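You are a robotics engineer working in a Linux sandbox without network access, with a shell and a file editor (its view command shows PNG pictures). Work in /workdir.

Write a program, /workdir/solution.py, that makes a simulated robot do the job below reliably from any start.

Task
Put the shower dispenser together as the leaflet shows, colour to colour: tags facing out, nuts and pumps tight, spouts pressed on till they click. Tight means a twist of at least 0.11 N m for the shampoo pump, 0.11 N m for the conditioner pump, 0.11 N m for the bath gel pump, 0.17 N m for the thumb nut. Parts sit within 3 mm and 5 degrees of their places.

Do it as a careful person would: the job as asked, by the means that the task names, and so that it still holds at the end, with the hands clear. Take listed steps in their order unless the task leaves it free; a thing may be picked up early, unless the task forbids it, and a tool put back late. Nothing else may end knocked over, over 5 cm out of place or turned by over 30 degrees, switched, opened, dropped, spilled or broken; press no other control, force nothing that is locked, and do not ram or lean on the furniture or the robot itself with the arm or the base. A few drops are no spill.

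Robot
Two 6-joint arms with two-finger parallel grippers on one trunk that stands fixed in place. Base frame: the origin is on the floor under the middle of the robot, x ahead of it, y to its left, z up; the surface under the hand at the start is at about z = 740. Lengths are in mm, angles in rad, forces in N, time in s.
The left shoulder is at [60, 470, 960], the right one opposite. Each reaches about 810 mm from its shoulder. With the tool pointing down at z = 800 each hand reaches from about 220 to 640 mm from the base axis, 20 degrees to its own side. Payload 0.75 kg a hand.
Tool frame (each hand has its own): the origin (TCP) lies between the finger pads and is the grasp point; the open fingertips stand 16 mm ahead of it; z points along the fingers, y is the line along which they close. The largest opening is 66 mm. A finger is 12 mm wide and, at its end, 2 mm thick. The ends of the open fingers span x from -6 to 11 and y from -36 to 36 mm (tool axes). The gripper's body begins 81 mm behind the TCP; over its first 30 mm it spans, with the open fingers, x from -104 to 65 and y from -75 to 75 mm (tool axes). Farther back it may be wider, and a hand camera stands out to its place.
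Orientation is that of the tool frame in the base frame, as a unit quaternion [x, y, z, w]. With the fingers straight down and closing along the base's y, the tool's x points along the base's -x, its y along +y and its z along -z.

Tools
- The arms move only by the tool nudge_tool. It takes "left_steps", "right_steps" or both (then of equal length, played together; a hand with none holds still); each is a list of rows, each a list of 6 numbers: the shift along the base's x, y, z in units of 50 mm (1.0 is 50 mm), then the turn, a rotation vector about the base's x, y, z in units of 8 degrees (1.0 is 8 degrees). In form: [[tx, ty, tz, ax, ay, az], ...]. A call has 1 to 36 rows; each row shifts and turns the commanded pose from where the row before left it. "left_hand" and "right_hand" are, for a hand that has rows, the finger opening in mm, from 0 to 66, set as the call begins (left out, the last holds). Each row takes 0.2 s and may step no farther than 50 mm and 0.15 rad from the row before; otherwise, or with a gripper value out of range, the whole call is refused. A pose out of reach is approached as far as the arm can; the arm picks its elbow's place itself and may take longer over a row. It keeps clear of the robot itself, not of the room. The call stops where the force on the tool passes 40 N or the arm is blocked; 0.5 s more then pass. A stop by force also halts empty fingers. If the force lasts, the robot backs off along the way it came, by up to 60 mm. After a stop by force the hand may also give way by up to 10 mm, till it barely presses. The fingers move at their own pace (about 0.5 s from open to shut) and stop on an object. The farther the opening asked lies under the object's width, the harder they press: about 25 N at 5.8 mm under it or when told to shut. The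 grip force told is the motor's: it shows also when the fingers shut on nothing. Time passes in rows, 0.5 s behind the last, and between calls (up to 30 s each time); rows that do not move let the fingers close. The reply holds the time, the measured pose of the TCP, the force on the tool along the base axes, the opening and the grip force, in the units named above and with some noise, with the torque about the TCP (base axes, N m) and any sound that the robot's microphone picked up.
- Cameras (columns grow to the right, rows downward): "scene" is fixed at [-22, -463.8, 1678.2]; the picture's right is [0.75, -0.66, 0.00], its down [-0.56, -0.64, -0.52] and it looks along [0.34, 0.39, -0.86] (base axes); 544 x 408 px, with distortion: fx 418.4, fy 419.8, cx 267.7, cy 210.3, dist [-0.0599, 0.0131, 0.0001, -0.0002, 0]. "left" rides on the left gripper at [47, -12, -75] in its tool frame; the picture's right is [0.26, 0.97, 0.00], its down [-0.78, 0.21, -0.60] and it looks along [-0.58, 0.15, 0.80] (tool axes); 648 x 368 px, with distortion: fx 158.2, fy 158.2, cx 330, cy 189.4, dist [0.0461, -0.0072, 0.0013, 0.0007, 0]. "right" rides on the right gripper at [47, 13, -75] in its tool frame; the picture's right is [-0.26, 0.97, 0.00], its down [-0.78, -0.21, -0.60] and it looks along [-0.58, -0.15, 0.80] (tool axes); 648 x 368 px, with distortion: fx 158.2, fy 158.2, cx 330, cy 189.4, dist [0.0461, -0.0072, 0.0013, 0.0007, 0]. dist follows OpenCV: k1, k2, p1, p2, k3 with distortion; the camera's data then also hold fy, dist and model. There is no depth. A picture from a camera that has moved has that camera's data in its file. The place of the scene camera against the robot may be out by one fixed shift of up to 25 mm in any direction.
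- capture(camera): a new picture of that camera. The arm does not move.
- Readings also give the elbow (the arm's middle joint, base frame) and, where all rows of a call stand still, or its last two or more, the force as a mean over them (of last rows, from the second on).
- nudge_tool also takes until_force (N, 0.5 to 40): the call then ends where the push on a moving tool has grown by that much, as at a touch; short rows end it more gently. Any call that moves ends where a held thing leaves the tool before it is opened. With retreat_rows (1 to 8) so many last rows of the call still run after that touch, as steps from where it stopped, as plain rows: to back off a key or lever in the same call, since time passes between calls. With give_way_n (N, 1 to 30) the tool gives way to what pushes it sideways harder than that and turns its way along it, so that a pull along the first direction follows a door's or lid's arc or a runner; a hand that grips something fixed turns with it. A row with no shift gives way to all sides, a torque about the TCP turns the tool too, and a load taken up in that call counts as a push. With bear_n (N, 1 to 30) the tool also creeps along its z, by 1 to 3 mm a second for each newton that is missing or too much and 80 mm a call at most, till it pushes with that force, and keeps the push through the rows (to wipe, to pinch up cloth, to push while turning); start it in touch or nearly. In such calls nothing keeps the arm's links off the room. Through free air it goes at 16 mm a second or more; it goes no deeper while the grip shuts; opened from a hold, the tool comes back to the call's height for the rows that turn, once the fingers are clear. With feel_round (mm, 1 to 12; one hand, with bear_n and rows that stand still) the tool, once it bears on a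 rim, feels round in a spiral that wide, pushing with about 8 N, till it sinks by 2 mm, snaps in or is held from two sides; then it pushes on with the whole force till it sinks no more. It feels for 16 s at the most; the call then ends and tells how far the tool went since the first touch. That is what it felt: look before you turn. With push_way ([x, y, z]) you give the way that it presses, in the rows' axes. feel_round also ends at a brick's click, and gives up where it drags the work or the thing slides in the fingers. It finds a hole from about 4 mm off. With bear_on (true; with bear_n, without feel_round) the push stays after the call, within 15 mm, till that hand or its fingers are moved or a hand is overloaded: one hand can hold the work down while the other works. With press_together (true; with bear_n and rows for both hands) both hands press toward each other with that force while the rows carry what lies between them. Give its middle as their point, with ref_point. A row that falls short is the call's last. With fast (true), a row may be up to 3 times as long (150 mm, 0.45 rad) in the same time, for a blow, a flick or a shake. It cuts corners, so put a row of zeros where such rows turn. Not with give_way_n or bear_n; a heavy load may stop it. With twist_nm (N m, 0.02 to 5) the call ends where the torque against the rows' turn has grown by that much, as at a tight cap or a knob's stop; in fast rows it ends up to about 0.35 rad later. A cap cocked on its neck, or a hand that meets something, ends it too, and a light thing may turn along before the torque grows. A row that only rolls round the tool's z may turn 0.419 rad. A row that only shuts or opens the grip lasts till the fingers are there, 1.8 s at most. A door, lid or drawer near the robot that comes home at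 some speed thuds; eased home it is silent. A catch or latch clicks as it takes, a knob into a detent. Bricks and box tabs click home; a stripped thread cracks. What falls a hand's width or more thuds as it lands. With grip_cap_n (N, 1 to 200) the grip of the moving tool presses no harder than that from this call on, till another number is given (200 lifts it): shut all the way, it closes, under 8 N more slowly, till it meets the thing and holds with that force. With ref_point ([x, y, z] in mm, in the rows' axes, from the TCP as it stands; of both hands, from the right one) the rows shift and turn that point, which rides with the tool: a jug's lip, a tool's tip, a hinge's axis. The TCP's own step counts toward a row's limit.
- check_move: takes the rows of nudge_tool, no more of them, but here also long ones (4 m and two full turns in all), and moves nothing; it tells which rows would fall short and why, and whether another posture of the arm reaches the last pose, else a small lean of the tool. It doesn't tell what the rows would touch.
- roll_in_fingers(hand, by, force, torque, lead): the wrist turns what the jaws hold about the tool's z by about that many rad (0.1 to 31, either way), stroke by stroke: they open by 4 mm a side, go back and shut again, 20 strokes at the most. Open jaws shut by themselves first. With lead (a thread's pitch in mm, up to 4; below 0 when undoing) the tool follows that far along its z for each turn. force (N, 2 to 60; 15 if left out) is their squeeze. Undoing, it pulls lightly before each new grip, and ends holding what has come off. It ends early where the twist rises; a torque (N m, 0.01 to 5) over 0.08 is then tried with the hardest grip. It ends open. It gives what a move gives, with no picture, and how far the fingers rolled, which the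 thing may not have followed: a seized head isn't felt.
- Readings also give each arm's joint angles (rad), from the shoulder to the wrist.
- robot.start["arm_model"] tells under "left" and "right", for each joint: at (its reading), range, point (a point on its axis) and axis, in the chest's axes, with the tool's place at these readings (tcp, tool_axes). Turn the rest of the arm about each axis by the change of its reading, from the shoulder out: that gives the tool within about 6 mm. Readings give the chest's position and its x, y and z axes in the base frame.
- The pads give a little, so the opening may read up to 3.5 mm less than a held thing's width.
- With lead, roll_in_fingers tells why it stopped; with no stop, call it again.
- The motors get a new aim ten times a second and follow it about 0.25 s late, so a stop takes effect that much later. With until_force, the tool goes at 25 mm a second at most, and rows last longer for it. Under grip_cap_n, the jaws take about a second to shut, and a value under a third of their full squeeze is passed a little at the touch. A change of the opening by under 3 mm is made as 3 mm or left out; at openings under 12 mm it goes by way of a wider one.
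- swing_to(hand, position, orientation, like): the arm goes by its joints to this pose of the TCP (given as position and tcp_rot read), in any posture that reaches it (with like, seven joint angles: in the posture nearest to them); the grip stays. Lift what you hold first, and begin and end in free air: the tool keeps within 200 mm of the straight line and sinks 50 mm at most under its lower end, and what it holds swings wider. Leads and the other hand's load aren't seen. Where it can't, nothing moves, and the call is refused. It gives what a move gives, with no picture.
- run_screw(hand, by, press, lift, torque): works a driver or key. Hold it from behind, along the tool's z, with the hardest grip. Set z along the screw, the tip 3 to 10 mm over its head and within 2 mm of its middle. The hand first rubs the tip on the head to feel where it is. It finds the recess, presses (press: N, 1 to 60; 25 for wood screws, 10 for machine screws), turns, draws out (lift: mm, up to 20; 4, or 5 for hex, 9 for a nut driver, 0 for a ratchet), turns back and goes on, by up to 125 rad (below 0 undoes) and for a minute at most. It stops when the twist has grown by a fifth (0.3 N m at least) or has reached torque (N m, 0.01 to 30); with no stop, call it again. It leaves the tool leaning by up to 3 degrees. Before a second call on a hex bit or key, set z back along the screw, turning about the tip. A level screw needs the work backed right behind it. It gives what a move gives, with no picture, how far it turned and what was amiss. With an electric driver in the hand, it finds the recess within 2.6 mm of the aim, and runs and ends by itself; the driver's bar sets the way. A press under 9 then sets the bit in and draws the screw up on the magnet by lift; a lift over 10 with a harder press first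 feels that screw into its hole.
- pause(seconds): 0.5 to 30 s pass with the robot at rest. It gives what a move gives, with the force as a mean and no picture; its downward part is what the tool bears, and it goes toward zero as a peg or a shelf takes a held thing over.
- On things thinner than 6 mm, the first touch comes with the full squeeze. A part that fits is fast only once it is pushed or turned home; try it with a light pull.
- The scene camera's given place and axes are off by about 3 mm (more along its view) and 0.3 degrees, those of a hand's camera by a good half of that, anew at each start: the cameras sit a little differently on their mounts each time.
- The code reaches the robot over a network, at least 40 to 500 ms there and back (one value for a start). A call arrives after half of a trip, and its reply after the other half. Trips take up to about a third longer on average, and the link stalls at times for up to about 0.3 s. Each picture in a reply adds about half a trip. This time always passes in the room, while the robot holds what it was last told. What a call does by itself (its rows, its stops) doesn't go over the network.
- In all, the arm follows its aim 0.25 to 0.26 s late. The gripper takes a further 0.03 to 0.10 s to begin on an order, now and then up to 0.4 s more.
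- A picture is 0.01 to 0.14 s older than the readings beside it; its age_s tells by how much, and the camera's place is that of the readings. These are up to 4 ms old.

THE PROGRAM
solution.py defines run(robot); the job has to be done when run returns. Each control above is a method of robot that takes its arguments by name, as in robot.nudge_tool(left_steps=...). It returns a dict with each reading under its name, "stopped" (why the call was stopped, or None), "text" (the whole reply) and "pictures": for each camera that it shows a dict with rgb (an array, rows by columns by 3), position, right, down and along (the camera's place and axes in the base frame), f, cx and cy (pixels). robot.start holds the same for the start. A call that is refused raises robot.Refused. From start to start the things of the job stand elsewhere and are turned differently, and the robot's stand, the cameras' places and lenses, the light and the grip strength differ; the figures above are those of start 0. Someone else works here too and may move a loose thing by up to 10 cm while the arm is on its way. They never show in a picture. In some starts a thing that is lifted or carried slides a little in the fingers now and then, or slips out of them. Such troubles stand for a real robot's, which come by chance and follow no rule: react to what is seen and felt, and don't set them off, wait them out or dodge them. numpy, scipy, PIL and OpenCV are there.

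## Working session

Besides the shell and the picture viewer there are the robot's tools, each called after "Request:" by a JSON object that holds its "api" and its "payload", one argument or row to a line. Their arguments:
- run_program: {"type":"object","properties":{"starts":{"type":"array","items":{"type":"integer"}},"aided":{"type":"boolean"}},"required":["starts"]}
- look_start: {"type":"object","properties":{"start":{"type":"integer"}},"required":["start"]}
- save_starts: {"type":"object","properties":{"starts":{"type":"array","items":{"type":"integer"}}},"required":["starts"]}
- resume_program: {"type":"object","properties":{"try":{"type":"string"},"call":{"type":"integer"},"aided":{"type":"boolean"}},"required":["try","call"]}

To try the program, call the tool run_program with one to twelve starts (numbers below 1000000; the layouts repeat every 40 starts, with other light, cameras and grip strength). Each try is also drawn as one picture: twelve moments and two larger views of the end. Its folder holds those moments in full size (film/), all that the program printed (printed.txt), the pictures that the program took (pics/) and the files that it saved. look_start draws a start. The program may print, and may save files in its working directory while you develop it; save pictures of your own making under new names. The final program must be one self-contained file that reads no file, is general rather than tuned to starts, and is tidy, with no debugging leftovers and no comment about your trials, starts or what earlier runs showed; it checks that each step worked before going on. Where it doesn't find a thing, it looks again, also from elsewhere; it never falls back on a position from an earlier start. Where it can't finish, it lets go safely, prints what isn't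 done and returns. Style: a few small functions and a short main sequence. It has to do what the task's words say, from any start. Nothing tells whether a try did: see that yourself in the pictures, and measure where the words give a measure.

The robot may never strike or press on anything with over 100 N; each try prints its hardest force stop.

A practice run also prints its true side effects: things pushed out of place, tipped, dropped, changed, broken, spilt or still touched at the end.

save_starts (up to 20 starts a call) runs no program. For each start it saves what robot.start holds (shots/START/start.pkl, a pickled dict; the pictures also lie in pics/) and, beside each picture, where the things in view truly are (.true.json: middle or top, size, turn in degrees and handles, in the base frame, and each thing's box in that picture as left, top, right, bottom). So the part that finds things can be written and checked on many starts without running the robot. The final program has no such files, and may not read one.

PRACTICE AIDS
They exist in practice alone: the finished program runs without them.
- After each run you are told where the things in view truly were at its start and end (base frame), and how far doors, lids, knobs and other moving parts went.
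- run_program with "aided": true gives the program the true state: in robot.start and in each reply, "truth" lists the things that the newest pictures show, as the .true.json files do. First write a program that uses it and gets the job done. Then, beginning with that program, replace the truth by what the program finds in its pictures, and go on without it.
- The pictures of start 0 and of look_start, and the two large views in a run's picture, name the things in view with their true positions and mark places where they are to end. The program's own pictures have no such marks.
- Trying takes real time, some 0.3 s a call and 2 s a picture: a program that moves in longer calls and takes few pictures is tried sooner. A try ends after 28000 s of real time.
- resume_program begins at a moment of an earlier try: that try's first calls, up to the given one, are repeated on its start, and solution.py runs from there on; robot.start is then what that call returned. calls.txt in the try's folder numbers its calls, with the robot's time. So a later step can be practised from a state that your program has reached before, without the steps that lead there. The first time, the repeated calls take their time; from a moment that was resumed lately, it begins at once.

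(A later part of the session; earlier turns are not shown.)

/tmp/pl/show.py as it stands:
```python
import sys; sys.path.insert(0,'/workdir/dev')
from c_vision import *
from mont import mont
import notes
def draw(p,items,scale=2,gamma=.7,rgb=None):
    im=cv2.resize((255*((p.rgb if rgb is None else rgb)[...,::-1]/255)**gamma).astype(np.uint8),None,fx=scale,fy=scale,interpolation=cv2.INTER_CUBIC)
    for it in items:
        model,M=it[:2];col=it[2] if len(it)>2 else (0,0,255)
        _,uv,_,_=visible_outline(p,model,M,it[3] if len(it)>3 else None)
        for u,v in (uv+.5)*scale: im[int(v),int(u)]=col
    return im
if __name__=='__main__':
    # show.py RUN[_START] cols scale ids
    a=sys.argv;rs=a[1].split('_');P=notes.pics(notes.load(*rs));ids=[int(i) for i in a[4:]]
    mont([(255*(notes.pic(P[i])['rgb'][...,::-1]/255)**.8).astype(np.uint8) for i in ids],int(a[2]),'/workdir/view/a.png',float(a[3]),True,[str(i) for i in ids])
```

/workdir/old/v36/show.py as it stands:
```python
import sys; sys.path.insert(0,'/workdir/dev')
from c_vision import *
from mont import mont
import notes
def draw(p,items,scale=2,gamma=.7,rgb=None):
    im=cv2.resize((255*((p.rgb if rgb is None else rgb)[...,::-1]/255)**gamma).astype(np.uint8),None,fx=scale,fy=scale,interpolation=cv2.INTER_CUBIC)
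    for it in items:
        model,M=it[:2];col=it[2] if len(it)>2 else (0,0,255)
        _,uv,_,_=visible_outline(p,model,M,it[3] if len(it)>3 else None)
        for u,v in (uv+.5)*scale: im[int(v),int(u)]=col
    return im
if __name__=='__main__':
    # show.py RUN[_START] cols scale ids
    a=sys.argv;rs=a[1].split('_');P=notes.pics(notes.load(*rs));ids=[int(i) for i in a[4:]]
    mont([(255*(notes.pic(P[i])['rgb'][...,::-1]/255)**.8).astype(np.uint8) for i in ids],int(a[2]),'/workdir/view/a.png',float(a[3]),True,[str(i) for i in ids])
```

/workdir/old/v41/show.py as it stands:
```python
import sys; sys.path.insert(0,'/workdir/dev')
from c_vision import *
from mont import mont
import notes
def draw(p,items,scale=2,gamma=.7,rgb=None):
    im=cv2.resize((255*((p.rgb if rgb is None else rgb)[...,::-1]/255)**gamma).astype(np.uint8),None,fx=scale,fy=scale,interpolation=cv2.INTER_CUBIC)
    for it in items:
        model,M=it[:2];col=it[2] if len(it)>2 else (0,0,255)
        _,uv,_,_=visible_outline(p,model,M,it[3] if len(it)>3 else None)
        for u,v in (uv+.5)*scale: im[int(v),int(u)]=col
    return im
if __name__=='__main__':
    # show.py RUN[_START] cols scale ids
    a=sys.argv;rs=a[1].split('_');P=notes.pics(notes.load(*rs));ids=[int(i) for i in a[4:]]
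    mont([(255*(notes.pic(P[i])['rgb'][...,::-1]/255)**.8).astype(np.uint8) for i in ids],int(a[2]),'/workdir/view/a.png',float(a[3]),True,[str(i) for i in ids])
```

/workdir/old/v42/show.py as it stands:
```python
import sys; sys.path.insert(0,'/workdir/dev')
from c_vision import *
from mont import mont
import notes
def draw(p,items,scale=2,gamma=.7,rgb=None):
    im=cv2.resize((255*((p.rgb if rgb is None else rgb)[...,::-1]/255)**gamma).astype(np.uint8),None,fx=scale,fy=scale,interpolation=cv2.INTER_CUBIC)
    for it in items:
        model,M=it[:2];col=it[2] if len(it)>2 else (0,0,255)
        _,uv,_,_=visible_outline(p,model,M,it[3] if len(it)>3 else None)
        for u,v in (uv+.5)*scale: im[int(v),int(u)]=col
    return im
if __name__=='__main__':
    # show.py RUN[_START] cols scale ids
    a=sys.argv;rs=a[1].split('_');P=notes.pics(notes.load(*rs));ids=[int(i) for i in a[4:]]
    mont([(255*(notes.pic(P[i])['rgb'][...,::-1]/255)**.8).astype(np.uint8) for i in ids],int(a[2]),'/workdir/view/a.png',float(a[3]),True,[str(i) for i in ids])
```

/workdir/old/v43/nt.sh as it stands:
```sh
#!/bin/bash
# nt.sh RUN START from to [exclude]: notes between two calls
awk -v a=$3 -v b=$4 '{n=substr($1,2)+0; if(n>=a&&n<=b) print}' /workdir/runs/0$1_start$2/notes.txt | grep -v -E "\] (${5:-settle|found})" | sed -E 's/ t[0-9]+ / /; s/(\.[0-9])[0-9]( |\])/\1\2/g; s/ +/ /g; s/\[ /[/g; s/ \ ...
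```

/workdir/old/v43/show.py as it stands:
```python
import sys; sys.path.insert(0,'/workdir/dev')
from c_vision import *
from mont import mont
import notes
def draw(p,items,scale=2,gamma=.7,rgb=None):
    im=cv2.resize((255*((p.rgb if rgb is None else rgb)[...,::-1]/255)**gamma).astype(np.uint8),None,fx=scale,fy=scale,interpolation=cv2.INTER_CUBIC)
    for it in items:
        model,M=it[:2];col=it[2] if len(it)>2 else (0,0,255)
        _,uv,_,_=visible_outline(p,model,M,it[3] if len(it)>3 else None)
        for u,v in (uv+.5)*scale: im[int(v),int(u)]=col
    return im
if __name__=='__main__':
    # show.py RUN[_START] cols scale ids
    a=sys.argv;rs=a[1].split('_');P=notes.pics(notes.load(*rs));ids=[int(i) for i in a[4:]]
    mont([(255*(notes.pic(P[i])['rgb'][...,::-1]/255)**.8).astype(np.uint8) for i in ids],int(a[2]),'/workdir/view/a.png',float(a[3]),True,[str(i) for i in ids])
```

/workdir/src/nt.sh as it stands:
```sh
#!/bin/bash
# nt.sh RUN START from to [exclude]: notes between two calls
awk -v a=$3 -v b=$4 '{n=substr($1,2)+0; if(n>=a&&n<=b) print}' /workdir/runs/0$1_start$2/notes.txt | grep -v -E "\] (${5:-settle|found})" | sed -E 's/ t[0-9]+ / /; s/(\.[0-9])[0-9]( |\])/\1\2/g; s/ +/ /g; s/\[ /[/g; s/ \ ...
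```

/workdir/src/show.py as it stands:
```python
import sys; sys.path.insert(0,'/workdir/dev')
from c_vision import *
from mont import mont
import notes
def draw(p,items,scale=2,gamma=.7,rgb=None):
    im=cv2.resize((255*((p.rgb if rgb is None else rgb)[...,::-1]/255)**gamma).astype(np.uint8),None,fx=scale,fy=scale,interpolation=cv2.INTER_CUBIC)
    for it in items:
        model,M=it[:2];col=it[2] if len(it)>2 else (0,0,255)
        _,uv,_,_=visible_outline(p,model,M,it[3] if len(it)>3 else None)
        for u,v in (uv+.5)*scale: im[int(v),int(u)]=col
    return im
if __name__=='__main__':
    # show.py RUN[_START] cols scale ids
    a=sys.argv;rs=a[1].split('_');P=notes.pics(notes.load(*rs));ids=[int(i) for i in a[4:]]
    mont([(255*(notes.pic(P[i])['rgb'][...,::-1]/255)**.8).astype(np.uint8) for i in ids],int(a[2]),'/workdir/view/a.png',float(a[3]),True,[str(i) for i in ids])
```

Request:
{"api": "run_program", "payload": {
  "starts": [142,147,149,110,111,112,113,114,115,116,117,118],
  "aided": true
}}

```text
start 142: the program ran to its end; ended at 1599 s after 857 calls; force stops 0; side effects: none; picture: runs/046_start142/film.png
truly, at the start (base frame, mm): dispenser holder middle [343.0, 100.0, 809.0], turned -90.0 degrees; shampoo refill middle [477.0, 303.0, 809.0], turned -170.0 degrees; shampoo tag middle [310.0, 445.0, 762.0], turned -65.0 degrees; conditioner refill middle [490.0, 80.0, 809.0], turned 157.0 degrees; conditioner tag middle [376.0, 304.0, 762.0], turned -65.0 degrees; bath gel refill middle [458.0, 565.0, 809.0], turned 131.0 degrees; bath gel tag middle [343.0, 374.0, 762.0], turned -65.0 degrees; lock plate middle [200.0, 290.0, 755.0], turned -88.0 degrees; shampoo pump middle [310.0, -77.0, 751.0], turned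 87.0 degrees; shampoo spout middle [339.0, -349.0, 750.0], turned -45.0 degrees; conditioner pump middle [264.0, -6.0, 754.0], turned -105.0 degrees; conditioner spout middle [230.0, -192.0, 750.0], turned -99.0 degrees; bath gel pump middle [412.0, -234.0, 753.0], turned -113.0 degrees; bath gel spout middle [440.0, -78.0, 750.0], turned -155.0 degrees; thumb nut middle [463.0, -13.0, 746.0], turned -2.0 degrees; thumb nut middle [277.0, -143.0, 746.0], turned 12.0 degrees
truly, at the end (base frame, mm): dispenser holder middle [338.0, 101.0, 809.0], turned -91.0 degrees; shampoo refill middle [345.0, 176.0, 817.0], turned 88.0 degrees; shampoo tag middle [293.0, 176.0, 765.0], turned -91.0 degrees; conditioner refill middle [343.0, 101.0, 817.0], turned 87.0 degrees; conditioner tag middle [292.0, 101.0, 765.0], turned -91.0 degrees; bath gel refill middle [343.0, 26.0, 817.0], turned -1.0 degrees; bath gel tag middle [292.0, 27.0, 765.0], turned -91.0 degrees; lock plate middle [342.0, 101.0, 864.0], turned -91.0 degrees; shampoo pump middle [345.0, 176.0, 835.0], turned 53.0 degrees; shampoo spout middle [332.0, 177.0, 908.0], turned -92.0 degrees; conditioner pump middle [343.0, 101.0, 835.0], turned 115.0 degrees; conditioner spout middle [330.0, 101.0, 908.0], turned -90.0 degrees; bath gel pump middle [343.0, 26.0, 835.0], turned 166.0 degrees; bath gel spout middle [330.0, 26.0, 908.0], turned -90.0 degrees; thumb nut middle [342.0, -27.0, 873.0], turned -86.0 degrees; thumb nut middle [345.0, 229.0, 873.0], turned -91.0 degrees

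start 147: the program ran to its end; ended at 1671 s after 919 calls; force stops 0; side effects: none; picture: runs/046_start147/film.png
truly, at the start (base frame, mm): dispenser holder middle [469.0, 51.0, 809.0], turned -13.0 degrees; shampoo refill middle [526.0, 433.0, 809.0], turned -45.0 degrees; shampoo tag middle [431.0, 348.0, 762.0], turned -99.0 degrees; conditioner refill middle [516.0, 215.0, 809.0], turned -65.0 degrees; conditioner tag middle [405.0, 194.0, 762.0], turned -99.0 degrees; bath gel refill middle [262.0, 462.0, 809.0], turned 104.0 degrees; bath gel tag middle [418.0, 271.0, 762.0], turned -99.0 degrees; lock plate middle [270.0, 233.0, 755.0], turned -92.0 degrees; shampoo pump middle [434.0, -307.0, 751.0], turned -172.0 degrees; shampoo spout middle [277.0, -156.0, 750.0], turned -83.0 degrees; conditioner pump middle [446.0, -491.0, 753.0], turned -111.0 degrees; conditioner spout middle [367.0, -445.0, 750.0], turned -136.0 degrees; bath gel pump middle [396.0, -197.0, 751.0], turned 168.0 degrees; bath gel spout middle [252.0, -81.0, 750.0], turned -65.0 degrees; thumb nut middle [581.0, -121.0, 746.0], turned 86.0 degrees; thumb nut middle [370.0, -135.0, 746.0], turned 60.0 degrees
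truly, at the end (base frame, mm): dispenser holder middle [400.0, -60.0, 809.0], turned -27.0 degrees; shampoo refill middle [336.0, -22.0, 817.0], turned -27.0 degrees; shampoo tag middle [313.0, -67.0, 765.0], turned -27.0 degrees; conditioner refill middle [402.0, -56.0, 817.0], turned 152.0 degrees; conditioner tag middle [380.0, -101.0, 765.0], turned -27.0 degrees; bath gel refill middle [469.0, -89.0, 817.0], turned -28.0 degrees; bath gel tag middle [447.0, -135.0, 765.0], turned -27.0 degrees; lock plate middle [401.0, -56.0, 864.0], turned 153.0 degrees; shampoo pump middle [336.0, -22.0, 835.0], turned -171.0 degrees; shampoo spout middle [330.0, -33.0, 908.0], turned -26.0 degrees; conditioner pump middle [402.0, -56.0, 835.0], turned 154.0 degrees; conditioner spout middle [396.0, -67.0, 908.0], turned -29.0 degrees; bath gel pump middle [469.0, -89.0, 835.0], turned 101.0 degrees; bath gel spout middle [464.0, -101.0, 908.0], turned -26.0 degrees; thumb nut middle [517.0, -113.0, 873.0], turned 84.0 degrees; thumb nut middle [288.0, 2.0, 873.0], turned -118.0 degrees

start 149: the program ran to its end; ended at 166 s after 62 calls; force stops 0; side effects: none; picture: runs/046_start149/film.png
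truly, at the start (base frame, mm): dispenser holder middle [599.0, -86.0, 809.0], turned -89.0 degrees; shampoo refill middle [646.0, 317.0, 809.0], turned -53.0 degrees; shampoo tag middle [489.0, 385.0, 762.0], turned -81.0 degrees; conditioner refill middle [592.0, 164.0, 809.0], turned -77.0 degrees; conditioner tag middle [513.0, 231.0, 762.0], turned -81.0 degrees; bath gel refill middle [417.0, 459.0, 809.0], turned 11.0 degrees; bath gel tag middle [501.0, 308.0, 762.0], turned -81.0 degrees; lock plate middle [360.0, 129.0, 755.0], turned -108.0 degrees; shampoo pump middle [383.0, -206.0, 751.0], turned -150.0 degrees; shampoo spout middle [287.0, -275.0, 750.0], turned 159.0 degrees; conditioner pump middle [319.0, -458.0, 751.0], turned -84.0 degrees; conditioner spout middle [507.0, -220.0, 750.0], turned -177.0 degrees; bath gel pump middle [302.0, -203.0, 751.0], turned -179.0 degrees; bath gel spout middle [303.0, -109.0, 750.0], turned -50.0 degrees; thumb nut middle [484.0, -86.0, 746.0], turned -178.0 degrees; thumb nut middle [367.0, -85.0, 746.0], turned -98.0 degrees
truly, at the end (base frame, mm): dispenser holder middle [599.0, -86.0, 809.0], turned -89.0 degrees; shampoo refill middle [646.0, 317.0, 809.0], turned -53.0 degrees; shampoo tag middle [489.0, 385.0, 762.0], turned -81.0 degrees; conditioner refill middle [592.0, 164.0, 809.0], turned -77.0 degrees; conditioner tag middle [513.0, 231.0, 762.0], turned -81.0 degrees; bath gel refill middle [417.0, 459.0, 809.0], turned 11.0 degrees; bath gel tag middle [501.0, 308.0, 762.0], turned -81.0 degrees; lock plate middle [360.0, 129.0, 755.0], turned -108.0 degrees; shampoo pump middle [383.0, -206.0, 751.0], turned -150.0 degrees; shampoo spout middle [287.0, -275.0, 750.0], turned 159.0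 degrees; conditioner pump middle [319.0, -458.0, 751.0], turned -84.0 degrees; conditioner spout middle [507.0, -220.0, 750.0], turned -177.0 degrees; bath gel pump middle [302.0, -203.0, 751.0], turned -179.0 degrees; bath gel spout middle [303.0, -109.0, 750.0], turned -50.0 degrees; thumb nut middle [484.0, -86.0, 746.0], turned -178.0 degrees; thumb nut middle [367.0, -85.0, 746.0], turned -98.0 degrees
Stopped: the left camera does not show the holder. Not done: shampoo tag, conditioner tag, bath gel tag, shampoo refill, conditioner refill, bath gel refill, lock plate, thumb nut, thumb nut, shampoo pump, conditioner pump, bath gel pump, shampoo spout, conditioner spout, bath gel spout

start 110: the program ran to its end; ended at 1609 s after 907 calls; force stops 0; side effects: none; picture: runs/046_start110/film.png
truly, at the start (base frame, mm): dispenser holder middle [479.0, -25.0, 809.0], turned -124.0 degrees; shampoo refill middle [530.0, 420.0, 809.0], turned 30.0 degrees; shampoo tag middle [416.0, 330.0, 762.0], turned -105.0 degrees; conditioner refill middle [597.0, 330.0, 809.0], turned -174.0 degrees; conditioner tag middle [376.0, 179.0, 762.0], turned -105.0 degrees; bath gel refill middle [494.0, 244.0, 809.0], turned -144.0 degrees; bath gel tag middle [396.0, 255.0, 762.0], turned -105.0 degrees; lock plate middle [250.0, 82.0, 755.0], turned -97.0 degrees; shampoo pump middle [586.0, -401.0, 754.0], turned -96.0 degrees; shampoo spout middle [621.0, -241.0, 750.0], turned 54.0 degrees; conditioner pump middle [331.0, -483.0, 751.0], turned 161.0 degrees; conditioner spout middle [242.0, -215.0, 750.0], turned -57.0 degrees; bath gel pump middle [432.0, -311.0, 751.0], turned -44.0 degrees; bath gel spout middle [289.0, -126.0, 750.0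], turned 155.0 degrees; thumb nut middle [353.0, -250.0, 746.0], turned 111.0 degrees; thumb nut middle [437.0, -380.0, 746.0], turned 83.0 degrees
truly, at the end (base frame, mm): dispenser holder middle [438.0, 52.0, 809.0], turned -117.0 degrees; shampoo refill middle [476.0, 117.0, 817.0], turned -118.0 degrees; shampoo tag middle [431.0, 140.0, 765.0], turned -116.0 degrees; conditioner refill middle [443.0, 49.0, 817.0], turned -26.0 degrees; conditioner tag middle [398.0, 73.0, 765.0], turned -117.0 degrees; bath gel refill middle [409.0, -18.0, 817.0], turned -28.0 degrees; bath gel tag middle [364.0, 4.0, 765.0], turned -117.0 degrees; lock plate middle [443.0, 48.0, 864.0], turned 63.0 degrees; shampoo pump middle [476.0, 117.0, 835.0], turned 109.0 degrees; shampoo spout middle [464.0, 123.0, 908.0], turned -116.0 degrees; conditioner pump middle [443.0, 49.0, 835.0], turned 91.0 degrees; bath gel pump middle [409.0, -18.0, 835.0], turned -92.0 degrees; thumb nut middle [385.0, -65.0, 873.0], turned 86.0 degrees; thumb nut middle [500.0, 164.0, 873.0], turned -14.0 degrees; pump stand middle [508.0, -382.0, 800.0], turned -91.0 degrees; tag stand middle [395.0, 255.0, 747.0], turned -105.0 degrees

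start 111: the program ran to its end; ended at 1963 s after 1089 calls; force stops 0; side effects: none; picture: runs/046_start111/film.png
truly, at the start (base frame, mm): dispenser holder middle [482.0, -2.0, 809.0], turned 7.0 degrees; shampoo refill middle [798.0, 383.0, 809.0], turned 52.0 degrees; shampoo tag middle [483.0, 349.0, 762.0], turned -89.0 degrees; conditioner refill middle [599.0, 142.0, 809.0], turned -53.0 degrees; conditioner tag middle [487.0, 193.0, 762.0], turned -89.0 degrees; bath gel refill middle [593.0, 291.0, 809.0], turned -159.0 degrees; bath gel tag middle [485.0, 271.0, 762.0], turned -89.0 degrees; lock plate middle [378.0, 320.0, 755.0], turned -81.0 degrees; shampoo pump middle [449.0, -403.0, 751.0], turned -129.0 degrees; shampoo spout middle [500.0, -172.0, 750.0], turned -123.0 degrees; conditioner pump middle [698.0, -251.0, 753.0], turned 140.0 degrees; conditioner spout middle [416.0, -293.0, 750.0], turned -86.0 degrees; bath gel pump middle [433.0, -102.0, 751.0], turned 87.0 degrees; bath gel spout middle [385.0, 141.0, 750.0], turned 107.0 degrees; thumb nut middle [383.0, -182.0, 746.0], turned 10.0 degrees; thumb nut middle [494.0, -281.0, 746.0], turned 149.0 degrees
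truly, at the end (base frame, mm): dispenser holder middle [472.0, 103.0, 809.0], turned 15.0 degrees; shampoo refill middle [397.0, 89.0, 817.0], turned 15.0 degrees; shampoo tag middle [411.0, 39.0, 765.0], turned 15.0 degrees; conditioner refill middle [470.0, 108.0, 817.0], turned 15.0 degrees; conditioner tag middle [483.0, 59.0, 765.0], turned 15.0 degrees; bath gel refill middle [543.0, 127.0, 817.0], turned -166.0 degrees; bath gel tag middle [556.0, 78.0, 765.0], turned 15.0 degrees; lock plate middle [470.0, 107.0, 864.0], turned 15.0 degrees; shampoo pump middle [397.0, 89.0, 835.0], turned -157.0 degrees; shampoo spout middle [402.0, 77.0, 908.0], turned 20.0 degrees; conditioner pump middle [470.0, 108.0, 835.0], turned 7.0 degrees; conditioner spout middle [473.0, 96.0, 908.0], turned 17.0 degrees; bath gel pump middle [543.0, 127.0, 835.0], turned 150.0 degrees; bath gel spout middle [547.0, 115.0, 908.0], turned 17.0 degrees; thumb nut middle [594.0, 141.0, 873.0], turned -108.0 degrees; thumb nut middle [347.0, 75.0, 873.0], turned -67.0 degrees

start 112: the program ran to its end; ended at 1878 s after 863 calls; force stops 0; side effects: none; picture: runs/046_start112/film.png
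truly, at the start (base frame, mm): dispenser holder middle [473.0, 10.0, 809.0], turned 166.0 degrees; shampoo refill middle [472.0, 205.0, 809.0], turned -78.0 degrees; shampoo tag middle [398.0, 336.0, 762.0], turned -98.0 degrees; conditioner refill middle [435.0, 450.0, 809.0], turned 153.0 degrees; conditioner tag middle [376.0, 181.0, 762.0], turned -98.0 degrees; bath gel refill middle [607.0, 176.0, 809.0], turned 95.0 degrees; bath gel tag middle [387.0, 259.0, 762.0], turned -98.0 degrees; lock plate middle [268.0, 226.0, 755.0], turned -87.0 degrees; shampoo pump middle [335.0, -373.0, 751.0], turned 35.0 degrees; shampoo spout middle [252.0, -89.0, 750.0], turned -179.0 degrees; conditioner pump middle [286.0, -218.0, 751.0], turned -113.0 degrees; conditioner spout middle [449.0, -544.0, 750.0], turned -141.0 degrees; bath gel pump middle [506.0, -180.0, 751.0], turned -87.0 degrees; bath gel spout middle [612.0, -260.0, 750.0], turned 90.0 degrees; thumb nut middle [686.0, -322.0, 746.0], turned -135.0 degrees; thumb nut middle [277.0, -374.0, 746.0], turned 173.0 degrees
truly, at the end (base frame, mm): dispenser holder middle [374.0, -74.0, 809.0], turned 170.0 degrees; shampoo refill middle [448.0, -92.0, 817.0], turned -100.0 degrees; shampoo tag middle [456.0, -42.0, 765.0], turned 170.0 degrees; conditioner refill middle [374.0, -79.0, 817.0], turned -100.0 degrees; conditioner tag middle [383.0, -29.0, 765.0], turned 170.0 degrees; bath gel refill middle [300.0, -66.0, 817.0], turned 80.0 degrees; bath gel tag middle [309.0, -15.0, 765.0], turned 170.0 degrees; lock plate middle [373.0, -80.0, 864.0], turned 170.0 degrees; shampoo pump middle [448.0, -92.0, 835.0], turned 173.0 degrees; shampoo spout middle [450.0, -79.0, 908.0], turned 171.0 degrees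; conditioner pump middle [374.0, -79.0, 835.0], turned 174.0 degrees; conditioner spout middle [376.0, -66.0, 908.0], turned 170.0 degrees; bath gel pump middle [300.0, -66.0, 835.0], turned -168.0 degrees; bath gel spout middle [302.0, -53.0, 908.0], turned 170.0 degrees; thumb nut middle [247.0, -57.0, 873.0], turned 170.0 degrees; thumb nut middle [500.0, -101.0, 873.0], turned 69.0 degrees

start 113: the program ran to its end; ended at 1742 s after 787 calls; force stops 0; side effects: none; picture: runs/046_start113/film.png
truly, at the start (base frame, mm): dispenser holder middle [445.0, 114.0, 809.0], turned -94.0 degrees; shampoo refill middle [595.0, 220.0, 809.0], turned 11.0 degrees; shampoo tag middle [468.0, 485.0, 762.0], turned -86.0 degrees; conditioner refill middle [578.0, 125.0, 809.0], turned -44.0 degrees; conditioner tag middle [478.0, 329.0, 762.0], turned -86.0 degrees; bath gel refill middle [629.0, 420.0, 809.0], turned 71.0 degrees; bath gel tag middle [473.0, 407.0, 762.0], turned -86.0 degrees; lock plate middle [289.0, 397.0, 755.0], turned -93.0 degrees; shampoo pump middle [615.0, -134.0, 753.0], turned 131.0 degrees; shampoo spout middle [637.0, -254.0, 750.0], turned 120.0 degrees; conditioner pump middle [601.0, 17.0, 751.0], turned -144.0 degrees; conditioner spout middle [383.0, -165.0, 750.0], turned 102.0 degrees; bath gel pump middle [316.0, -315.0, 751.0], turned -116.0 degrees; bath gel spout middle [452.0, -188.0, 750.0], turned -31.0 degrees; thumb nut middle [337.0, 172.0, 746.0], turned 135.0 degrees; thumb nut middle [348.0, -87.0, 746.0], turned 106.0 degrees
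truly, at the end (base frame, mm): dispenser holder middle [412.0, 114.0, 809.0], turned -94.0 degrees; shampoo refill middle [421.0, 189.0, 817.0], turned 175.0 degrees; shampoo tag middle [371.0, 191.0, 765.0], turned -94.0 degrees; conditioner refill middle [416.0, 114.0, 817.0], turned -96.0 degrees; conditioner tag middle [366.0, 117.0, 765.0], turned -94.0 degrees; bath gel refill middle [411.0, 40.0, 817.0], turned -3.0 degrees; bath gel tag middle [360.0, 42.0, 765.0], turned -94.0 degrees; lock plate middle [417.0, 115.0, 864.0], turned -94.0 degrees; shampoo pump middle [421.0, 189.0, 835.0], turned 92.0 degrees; shampoo spout middle [408.0, 190.0, 908.0], turned -92.0 degrees; conditioner pump middle [416.0, 114.0, 835.0], turned 84.0 degrees; conditioner spout middle [404.0, 115.0, 908.0], turned -92.0 degrees; bath gel pump middle [411.0, 40.0, 835.0], turned 46.0 degrees; bath gel spout middle [399.0, 41.0, 908.0], turned -94.0 degrees; thumb nut middle [408.0, -14.0, 873.0], turned 36.0 degrees; thumb nut middle [425.0, 242.0, 873.0], turned -42.0 degrees

start 114: the program ran to its end; ended at 772 s after 409 calls; force stops 0; side effects: none; picture: runs/046_start114/film.png
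truly, at the start (base frame, mm): dispenser holder middle [473.0, -78.0, 809.0], turned -165.0 degrees; shampoo refill middle [312.0, 391.0, 809.0], turned -126.0 degrees; shampoo tag middle [428.0, 320.0, 762.0], turned -91.0 degrees; conditioner refill middle [534.0, 151.0, 809.0], turned 84.0 degrees; conditioner tag middle [424.0, 164.0, 762.0], turned -91.0 degrees; bath gel refill middle [527.0, 280.0, 809.0], turned -78.0 degrees; bath gel tag middle [426.0, 242.0, 762.0], turned -91.0 degrees; lock plate middle [329.0, 200.0, 755.0], turned -91.0 degrees; shampoo pump middle [565.0, -466.0, 751.0], turned -41.0 degrees; shampoo spout middle [520.0, -220.0, 750.0], turned -33.0 degrees; conditioner pump middle [546.0, -366.0, 753.0], turned 122.0 degrees; conditioner spout middle [389.0, -430.0, 750.0], turned 51.0 degrees; bath gel pump middle [606.0, -271.0, 760.0], turned -73.0 degrees; bath gel spout middle [290.0, -351.0, 750.0], turned 22.0 degrees; thumb nut middle [381.0, -252.0, 746.0], turned -165.0 degrees; thumb nut middle [331.0, -233.0, 746.0], turned 132.0 degrees
truly, at the end (base frame, mm): dispenser holder middle [429.0, -114.0, 809.0], turned -166.0 degrees; shampoo refill middle [504.0, -100.0, 817.0], turned 105.0 degrees; shampoo tag middle [490.0, -50.0, 765.0], turned -166.0 degrees; conditioner refill middle [430.0, -120.0, 817.0], turned 15.0 degrees; conditioner tag middle [417.0, -70.0, 765.0], turned -166.0 degrees; bath gel refill middle [358.0, -138.0, 817.0], turned -75.0 degrees; bath gel tag middle [344.0, -100.0, 761.0], turned -166.0 degrees; lock plate middle [329.0, 200.0, 755.0], turned -91.0 degrees; shampoo pump middle [565.0, -466.0, 751.0], turned -41.0 degrees; shampoo spout middle [520.0, -220.0, 750.0], turned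 -33.0 degrees; conditioner pump middle [546.0, -366.0, 753.0], turned 122.0 degrees; conditioner spout middle [389.0, -430.0, 750.0], turned 51.0 degrees; bath gel pump middle [606.0, -271.0, 760.0], turned -73.0 degrees; bath gel spout middle [290.0, -351.0, 750.0], turned 22.0 degrees; thumb nut middle [381.0, -252.0, 746.0], turned -165.0 degrees; thumb nut middle [331.0, -233.0, 746.0], turned 132.0 degrees
Stopped: no hand can move the lock plate. Not done: lock plate, thumb nut, thumb nut, shampoo pump, conditioner pump, bath gel pump, shampoo spout, conditioner spout, bath gel spout

start 115: the program ran to its end; ended at 1180 s after 690 calls; force stops 0; side effects: none; picture: runs/046_start115/film.png
truly, at the start (base frame, mm): dispenser holder middle [468.0, -35.0, 809.0], turned 136.0 degrees; shampoo refill middle [468.0, 219.0, 809.0], turned 25.0 degrees; shampoo tag middle [401.0, 311.0, 762.0], turned -93.0 degrees; conditioner refill middle [327.0, 449.0, 809.0], turned 8.0 degrees; conditioner tag middle [394.0, 156.0, 762.0], turned -93.0 degrees; bath gel refill middle [493.0, 339.0, 809.0], turned -97.0 degrees; bath gel tag middle [398.0, 233.0, 762.0], turned -93.0 degrees; lock plate middle [251.0, 205.0, 755.0], turned -82.0 degrees; shampoo pump middle [560.0, -289.0, 755.0], turned -56.0 degrees; shampoo spout middle [411.0, -251.0, 750.0], turned 48.0 degrees; conditioner pump middle [523.0, -425.0, 751.0], turned -135.0 degrees; conditioner spout middle [314.0, -262.0, 750.0], turned 150.0 degrees; bath gel pump middle [570.0, -481.0, 751.0], turned -100.0 degrees; bath gel spout middle [360.0, -491.0, 750.0], turned 90.0 degrees; thumb nut middle [326.0, -369.0, 746.0], turned -43.0 degrees; thumb nut middle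 [272.0, -56.0, 746.0], turned -153.0 degrees
truly, at the end (base frame, mm): dispenser holder middle [412.0, -53.0, 809.0], turned 132.0 degrees; shampoo refill middle [458.0, -112.0, 817.0], turned -50.0 degrees; conditioner refill middle [408.0, -56.0, 817.0], turned 40.0 degrees; bath gel refill middle [359.0, 0.0, 817.0], turned -140.0 degrees; lock plate middle [408.0, -57.0, 864.0], turned 132.0 degrees; shampoo pump middle [458.0, -112.0, 835.0], turned -132.0 degrees; shampoo spout middle [468.0, -103.0, 908.0], turned 131.0 degrees; conditioner pump middle [408.0, -56.0, 835.0], turned -153.0 degrees; conditioner spout middle [418.0, -47.0, 908.0], turned 131.0 degrees; bath gel pump middle [359.0, 0.0, 835.0], turned 128.0 degrees; bath gel spout middle [368.0, 9.0, 908.0], turned 131.0 degrees; thumb nut middle [323.0, 40.0, 873.0], turned -130.0 degrees; thumb nut middle [494.0, -152.0, 873.0], turned -32.0 degrees; pump stand middle [538.0, -328.0, 800.0], turned -64.0 degrees

start 116: the program ran to its end; ended at 1248 s after 694 calls; force stops 0; side effects: none; picture: runs/046_start116/film.png
truly, at the start (base frame, mm): dispenser holder middle [402.0, -13.0, 809.0], turned -91.0 degrees; shampoo refill middle [547.0, 23.0, 809.0], turned 92.0 degrees; shampoo tag middle [424.0, 360.0, 762.0], turned -96.0 degrees; conditioner refill middle [513.0, 169.0, 809.0], turned 48.0 degrees; conditioner tag middle [409.0, 204.0, 762.0], turned -96.0 degrees; bath gel refill middle [538.0, 278.0, 809.0], turned -78.0 degrees; bath gel tag middle [416.0, 282.0, 762.0], turned -96.0 degrees; lock plate middle [245.0, 230.0, 755.0], turned -92.0 degrees; shampoo pump middle [270.0, -143.0, 751.0], turned 157.0 degrees; shampoo spout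 middle [573.0, -42.0, 750.0], turned 101.0 degrees; conditioner pump middle [251.0, -287.0, 751.0], turned 147.0 degrees; conditioner spout middle [629.0, -328.0, 750.0], turned 68.0 degrees; bath gel pump middle [313.0, -311.0, 751.0], turned -49.0 degrees; bath gel spout middle [321.0, -386.0, 750.0], turned 98.0 degrees; thumb nut middle [375.0, -499.0, 746.0], turned -94.0 degrees; thumb nut middle [540.0, -191.0, 746.0], turned 47.0 degrees
truly, at the end (base frame, mm): dispenser holder middle [400.0, -12.0, 809.0], turned -90.0 degrees; shampoo refill middle [405.0, 63.0, 817.0], turned 89.0 degrees; shampoo tag middle [353.0, 63.0, 765.0], turned -90.0 degrees; conditioner refill middle [405.0, -12.0, 817.0], turned 88.0 degrees; conditioner tag middle [353.0, -12.0, 765.0], turned -90.0 degrees; bath gel refill middle [404.0, -87.0, 817.0], turned -92.0 degrees; bath gel tag middle [354.0, -87.0, 765.0], turned -90.0 degrees; lock plate middle [404.0, -13.0, 864.0], turned -90.0 degrees; shampoo pump middle [405.0, 63.0, 835.0], turned 110.0 degrees; shampoo spout middle [392.0, 63.0, 908.0], turned -89.0 degrees; conditioner pump middle [405.0, -12.0, 835.0], turned 79.0 degrees; conditioner spout middle [392.0, -11.0, 908.0], turned -94.0 degrees; bath gel pump middle [404.0, -87.0, 835.0], turned 93.0 degrees; bath gel spout middle [391.0, -87.0, 908.0], turned -90.0 degrees; thumb nut middle [404.0, -140.0, 873.0], turned -32.0 degrees; thumb nut middle [405.0, 116.0, 873.0], turned 165.0 degrees

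start 117: the program ran to its end; ended at 1231 s after 702 calls; force stops 0; side effects: none; picture: runs/046_start117/film.png
truly, at the start (base frame, mm): dispenser holder middle [441.0, -33.0, 809.0], turned -93.0 degrees; shampoo refill middle [586.0, -9.0, 809.0], turned -35.0 degrees; shampoo tag middle [518.0, 389.0, 762.0], turned -120.0 degrees; conditioner refill middle [576.0, 124.0, 809.0], turned 40.0 degrees; conditioner tag middle [440.0, 254.0, 762.0], turned -120.0 degrees; bath gel refill middle [651.0, 449.0, 809.0], turned 52.0 degrees; bath gel tag middle [479.0, 322.0, 762.0], turned -120.0 degrees; lock plate middle [305.0, 222.0, 755.0], turned -92.0 degrees; shampoo pump middle [542.0, -452.0, 753.0], turned 173.0 degrees; shampoo spout middle [389.0, -252.0, 750.0], turned -116.0 degrees; conditioner pump middle [606.0, -140.0, 751.0], turned -144.0 degrees; conditioner spout middle [317.0, -33.0, 750.0], turned 170.0 degrees; bath gel pump middle [617.0, -351.0, 751.0], turned 7.0 degrees; bath gel spout middle [443.0, -377.0, 750.0], turned 71.0 degrees; thumb nut middle [336.0, -406.0, 746.0], turned -128.0 degrees; thumb nut middle [317.0, -342.0, 746.0], turned 135.0 degrees
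truly, at the end (base frame, mm): dispenser holder middle [415.0, 17.0, 809.0], turned -91.0 degrees; shampoo refill middle [421.0, 91.0, 817.0], turned -1.0 degrees; shampoo tag middle [371.0, 93.0, 765.0], turned -91.0 degrees; conditioner refill middle [420.0, 17.0, 817.0], turned -2.0 degrees; conditioner tag middle [369.0, 17.0, 765.0], turned -92.0 degrees; bath gel refill middle [418.0, -58.0, 817.0], turned -3.0 degrees; bath gel tag middle [367.0, -58.0, 765.0], turned -91.0 degrees; lock plate middle [420.0, 16.0, 864.0], turned 88.0 degrees; shampoo pump middle [421.0, 91.0, 835.0], turned -16.0 degrees; shampoo spout middle [408.0, 91.0, 908.0], turned -91.0 degrees; conditioner pump middle [420.0, 17.0, 835.0], turned 108.0 degrees; conditioner spout middle [407.0, 18.0, 908.0], turned -91.0 degrees; bath gel pump middle [418.0, -58.0, 835.0], turned 74.0 degrees; bath gel spout middle [405.0, -58.0, 908.0], turned -92.0 degrees; thumb nut middle [417.0, -111.0, 873.0], turned -113.0 degrees; thumb nut middle [423.0, 145.0, 873.0], turned -20.0 degrees

start 118: the program ran to its end; ended at 1386 s after 771 calls; force stops 0; side effects: none; picture: runs/046_start118/film.png
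truly, at the start (base frame, mm): dispenser holder middle [424.0, -6.0, 809.0], turned -92.0 degrees; shampoo refill middle [519.0, 240.0, 809.0], turned -46.0 degrees; shampoo tag middle [442.0, 372.0, 762.0], turned -93.0 degrees; conditioner refill middle [544.0, 138.0, 809.0], turned -33.0 degrees; conditioner tag middle [435.0, 216.0, 762.0], turned -93.0 degrees; bath gel refill middle [700.0, 462.0, 809.0], turned -113.0 degrees; bath gel tag middle [438.0, 294.0, 762.0], turned -93.0 degrees; lock plate middle [311.0, 236.0, 755.0], turned -93.0 degrees; shampoo pump middle [297.0, -89.0, 754.0], turned -74.0 degrees; shampoo spout middle [526.0, -8.0, 750.0], turned 14.0 degrees; conditioner pump middle [609.0, -360.0, 751.0], turned -43.0 degrees; conditioner spout middle [333.0, -234.0, 750.0], turned -42.0 degrees; bath gel pump middle [510.0, -191.0, 753.0], turned -86.0 degrees; bath gel spout middle [599.0, -89.0, 750.0], turned 30.0 degrees; thumb nut middle [289.0, -120.0, 746.0], turned 129.0 degrees; thumb nut middle [438.0, -349.0, 746.0], turned -98.0 degrees
truly, at the end (base frame, mm): dispenser holder middle [385.0, 31.0, 809.0], turned -103.0 degrees; shampoo refill middle [407.0, 102.0, 817.0], turned -103.0 degrees; shampoo tag middle [356.0, 114.0, 765.0], turned -103.0 degrees; conditioner refill middle [390.0, 30.0, 817.0], turned -103.0 degrees; conditioner tag middle [339.0, 41.0, 765.0], turned -103.0 degrees; bath gel refill middle [373.0, -43.0, 817.0], turned 165.0 degrees; bath gel tag middle [323.0, -32.0, 765.0], turned -103.0 degrees; lock plate middle [389.0, 30.0, 864.0], turned -103.0 degrees; shampoo pump middle [407.0, 102.0, 835.0], turned 112.0 degrees; shampoo spout middle [395.0, 106.0, 908.0], turned -106.0 degrees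; conditioner pump middle [390.0, 30.0, 835.0], turned 86.0 degrees; conditioner spout middle [377.0, 34.0, 908.0], turned -104.0 degrees; bath gel pump middle [373.0, -43.0, 835.0], turned 155.0 degrees; bath gel spout middle [360.0, -40.0, 908.0], turned -105.0 degrees; thumb nut middle [361.0, -95.0, 873.0], turned 109.0 degrees; thumb nut middle [418.0, 155.0, 873.0], turned 46.0 degrees
```

```bash
cd /workdir/src; export OMP_NUM_THREADS=1; for d in ../runs/046*; do echo "== $(basename $d)"; grep -E "TROUBLE|Traceback|Error" $d/notes.txt | head -5 | sed -E 's/; the commanded.*//; s/the (left|right) arm was stopped: stopped in//' | cut -c1-110; done; ./nt.sh 46 149 0 62 | head -40
```

```text
== 046_start110
[169 t281 p50] TROUBLE the bath gel tag does not sit right
[701 t1258 p125] TROUBLE the bath gel pump does not sit right
[797 t1425 p139] TROUBLE the left arm finds no clear way
[860 t1538 p147] TROUBLE the conditioner spout does not click
== 046_start111
[392 t648 p77] TROUBLE the thumb nut is not between the fingers
[868 t1592 p123] TROUBLE the right arm finds no clear way
[949 t1760 p137] TROUBLE the left arm finds no clear way
[966 t1785 p139] TROUBLE the left arm finds no clear way
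[980 t1803 p141] TROUBLE the left arm finds no clear way
== 046_start112
[154 t342 p39] TROUBLE the conditioner tag does not go in
[174 t401 p40] TROUBLE the conditioner tag does not go in
== 046_start113
[733 t1585 p122] TROUBLE the bath gel spout does not go in
[753 t1648 p123] TROUBLE the bath gel spout does not go in
== 046_start114
[98 t183 p30] TROUBLE the shampoo tag does not go in
[115 t209 p31] TROUBLE the shampoo tag does not go in
[188 t373 p41] TROUBLE the conditioner tag does not go in
[232 t456 p48] TROUBLE the bath gel tag does not go in
[274 t546 p54] TROUBLE the shampoo refill does not go in
== 046_start115
== 046_start116
== 046_start117
[613 t1067 p108] TROUBLE the right arm finds no clear way
== 046_start118
[716 t1290 p123] TROUBLE the fingers did not shut as they should
[730 t1318 p125] TROUBLE the fingers did not shut as they should
== 046_start142
[411 t685 p83] TROUBLE  row 2 (left hand): the held thing left the tool
[643 t1120 p112] TROUBLE the right arm finds no clear way
[703 t1258 p129] TROUBLE the conditioner spout does not stay where it is seen
[731 t1328 p142] TROUBLE the conditioner spout does not stay where it is seen
[757 t1394 p154] TROUBLE the conditioner spout does not stay where it is seen
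== 046_start147
[785 t1455 p119] TROUBLE the right arm finds no clear way
[801 t1480 p121] TROUBLE the right arm finds no clear way
[818 t1506 p123] TROUBLE the right arm finds no clear way
[833 t1529 p125] TROUBLE the right arm finds no clear way
== 046_start149
[19 t51 p8] TROUBLE the left camera does not show the holder
[39 t104 p17] TROUBLE the left camera does not show the holder
[59 t156 p26] TROUBLE the left camera does not show the holder
[3 p0] sight holder 0.9 571 [613.6 -82.6 739.6 -0.1 -0.7 -89.3]
[5 p1] learn 0.7 288 before [-0.7 -2.1 -0.8 -0.0 0.3 0.0] holder [613.6 -82.6 -89.3] chi 3
[5 p1] sight holder 0.1 107 [663.8 -113.5 729.5 0.2 1.7 59.0]
[7 p2] learn 0.7 297 before [0.7 -0.0 -0.1 0.0 0.4 0.0] holder [613.6 -82.6 -89.3] chi 4
[7 p2] sight holder 0.1 135 [623.8 -94.8 733.4 -3.8 0.7 -67.3]
[9 p3] learn 0.7 292 before [0.1 0.1 -0.0 -0.0 0.1 0.0] holder [613.6 -82.6 -89.3] chi 1
[9 p3] sight holder 0.2 206 [603.8 -164.4 743.6 0.0 7.0 -112.5]
[11 p4] learn 0.7 291 before [-0.1 0.1 -0.0 -0.0 0.2 0.0] holder [613.6 -82.6 -89.3] chi 2
[11 p4] sight holder 0.2 266 [679.2 -177.1 730.8 5.2 11.5 177.9]
[13 p5] learn 0.8 311 before [-0.1 0.0 -0.0 -0.0 0.2 0.0] holder [613.6 -82.6 -89.3] chi 2
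[13 p5] sight holder 0.2 114 [655.1 -86.8 737.3 -0.5 4.9 62.4]
[15 p6] learn 0.7 298 before [0.1 -0.0 0.0 0.0 0.2 0.0] holder [613.6 -82.6 -89.3] chi 1
[15 p6] sight holder 0.1 155 [642.5 -83.1 743.9 1.0 5.8 113.4]
[17 p7] learn 0.8 311 before [0.1 0.0 0.0 -0.0 0.1 0.0] holder [613.6 -82.6 -89.3] chi 0
[17 p7] sight holder 0.1 190 [632.1 -102.2 741.7 -2.4 5.8 -114.6]
[19 p8] learn 0.8 305 before [0. 0.0 0. -0.0 0.1 0.] holder [613.6 -82.6 -89.3] chi 1
[19 p8] sight holder 0.3 307 [676.7 -158.9 739.6 -4.3 -4.5 -175.1]
[19 p8] TROUBLE the left camera does not show the holder
[23 p9] sight holder 0.9 565 [613.7 -82.7 739.4 -0.2 -0.8 -89.3]
[25 p10] learn 0.8 314 before [0.0 0.0 0.0 -0.0 0.1 0.0] holder [613.7 -82.7 -89.3] chi 1
[25 p10] sight holder 0.1 106 [669.5 -117.6 724.6 -4.1 5.8 53.5]
[27 p11] learn 0.7 300 before [0.1 -0.0 0.0 0.0 0.1 0.0] holder [613.7 -82.7 -89.3] chi 1
[27 p11] sight holder 0.1 103 [587.9 -23.0 739.5 -1.5 1.4 -67.2]
[29 p12] learn 0.7 297 before [0.1 0.1 0.0 -0.0 0.1 0.0] holder [613.7 -82.7 -89.3] chi 1
[29 p12] sight holder 0.2 206 [599.5 -160.4 746.5 0.0 7.0 -110.9]
[31 p13] learn 0.7 297 before [0.0 0.1 0.0 -0.0 0.1 -0.] holder [613.7 -82.7 -89.3] chi 1
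[31 p13] sight holder 0.2 268 [683.4 -159.2 749.2 11.4 -7.7 -172.8]
[33 p14] learn 0.8 319 before [0.0 0.0 0.0 -0.0 0.1 0.0] holder [613.7 -82.7 -89.3] chi 0
[33 p14] sight holder 0.1 165 [610.1 -172.9 736.4 -1.5 7.8 -117.4]
[35 p15] learn 0.8 304 before [0.1 -0.0 0.0 0.0 0.1 0.] holder [613.7 -82.7 -89.3] chi 1
[35 p15] sight holder 0.1 125 [620.7 -93.6 735.6 -0.9 4.6 -65.9]
[37 p16] learn 0.7 301 before [0.0 0.1 -0.0 -0.0 0.0 0.0] holder [613.7 -82.7 -89.3] chi 0
[37 p16] sight holder 0.1 201 [603.3 -162.3 743.7 -0.8 5.7 -112.8]
[39 p17] learn 0.7 290 before [0.0 0.1 -0.0 -0.0 0.1 -0.0] holder [613.7 -82.7 -89.3] chi 1
[39 p17] sight holder 0.2 281 [683.9 -169.8 730.9 2.6 -12.7 -173.3]
[39 p17] TROUBLE the left camera does not show the holder
[43 p18] sight holder 0.9 567 [613.6 -82.6 739.5 -0.1 -0.7 -89.3]
[45 p19] learn 0.8 319 before [0.0 0.1 -0.0 -0.0 0.1 0.0] holder [613.6 -82.6 -89.3] chi 0
[45 p19] sight holder 0.1 162 [643.1 -101.5 742.0 -1.8 4.5 -120.2]
[47 p20] learn 0.7 301 before [0.0 -0.0 0. 0.0 0.1 0.0] holder [613.6 -82.6 -89.3] chi 0
```

```bash
cd /workdir/src; export OMP_NUM_THREADS=1; python3 show.py 46_149 2 0.8 1 2 3 4; grep -h "sight holder" ../runs/04[56]*/notes.txt | grep -v "p0\]" | awk '{printf "%s/%s ", $6,$7}' | tr ' ' '\n' | sort -n | awk '$1>0.35' | tr '\n' ' '
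```

```text
0.35/119 0.48/269 0.65/514 0.76/700 0.77/707 0.78/710 0.79/691 0.86/579 0.87/685 0.88/679 0.88/687 0.88/737 0.88/765 0.88/812 0.89/714 0.89/714 0.89/770 0.89/820 0.90/862 0.90/874 0.91/627 0.91/698 0.91/775 0.91/783 0.91/790 0.91/801 0.91/884 0.92/717 0.92/750 0.92/828 0.92/829 0.92/856 0.93/565 0.93/567 0.93/845 0.93/869 0.93/888 0.93/896 0.93/916 0.93/940 0.93/999 0.94/1002 0.94/668 0.94/686 0.94/706 0.94/786 0.94/833 0.94/876 0.94/935 0.95/701 0.95/704 0.95/777 0.95/789 0.95/821 0.95/840 0.95/915 0.96/1009 0.96/679 0.96/703 0.96/754 0.96/766 0.96/791 0.96/805 0.96/849 0.96/852 0.96/857 0.96/860 0.96/922 0.97/717 0.99/732 0.99/736 
```

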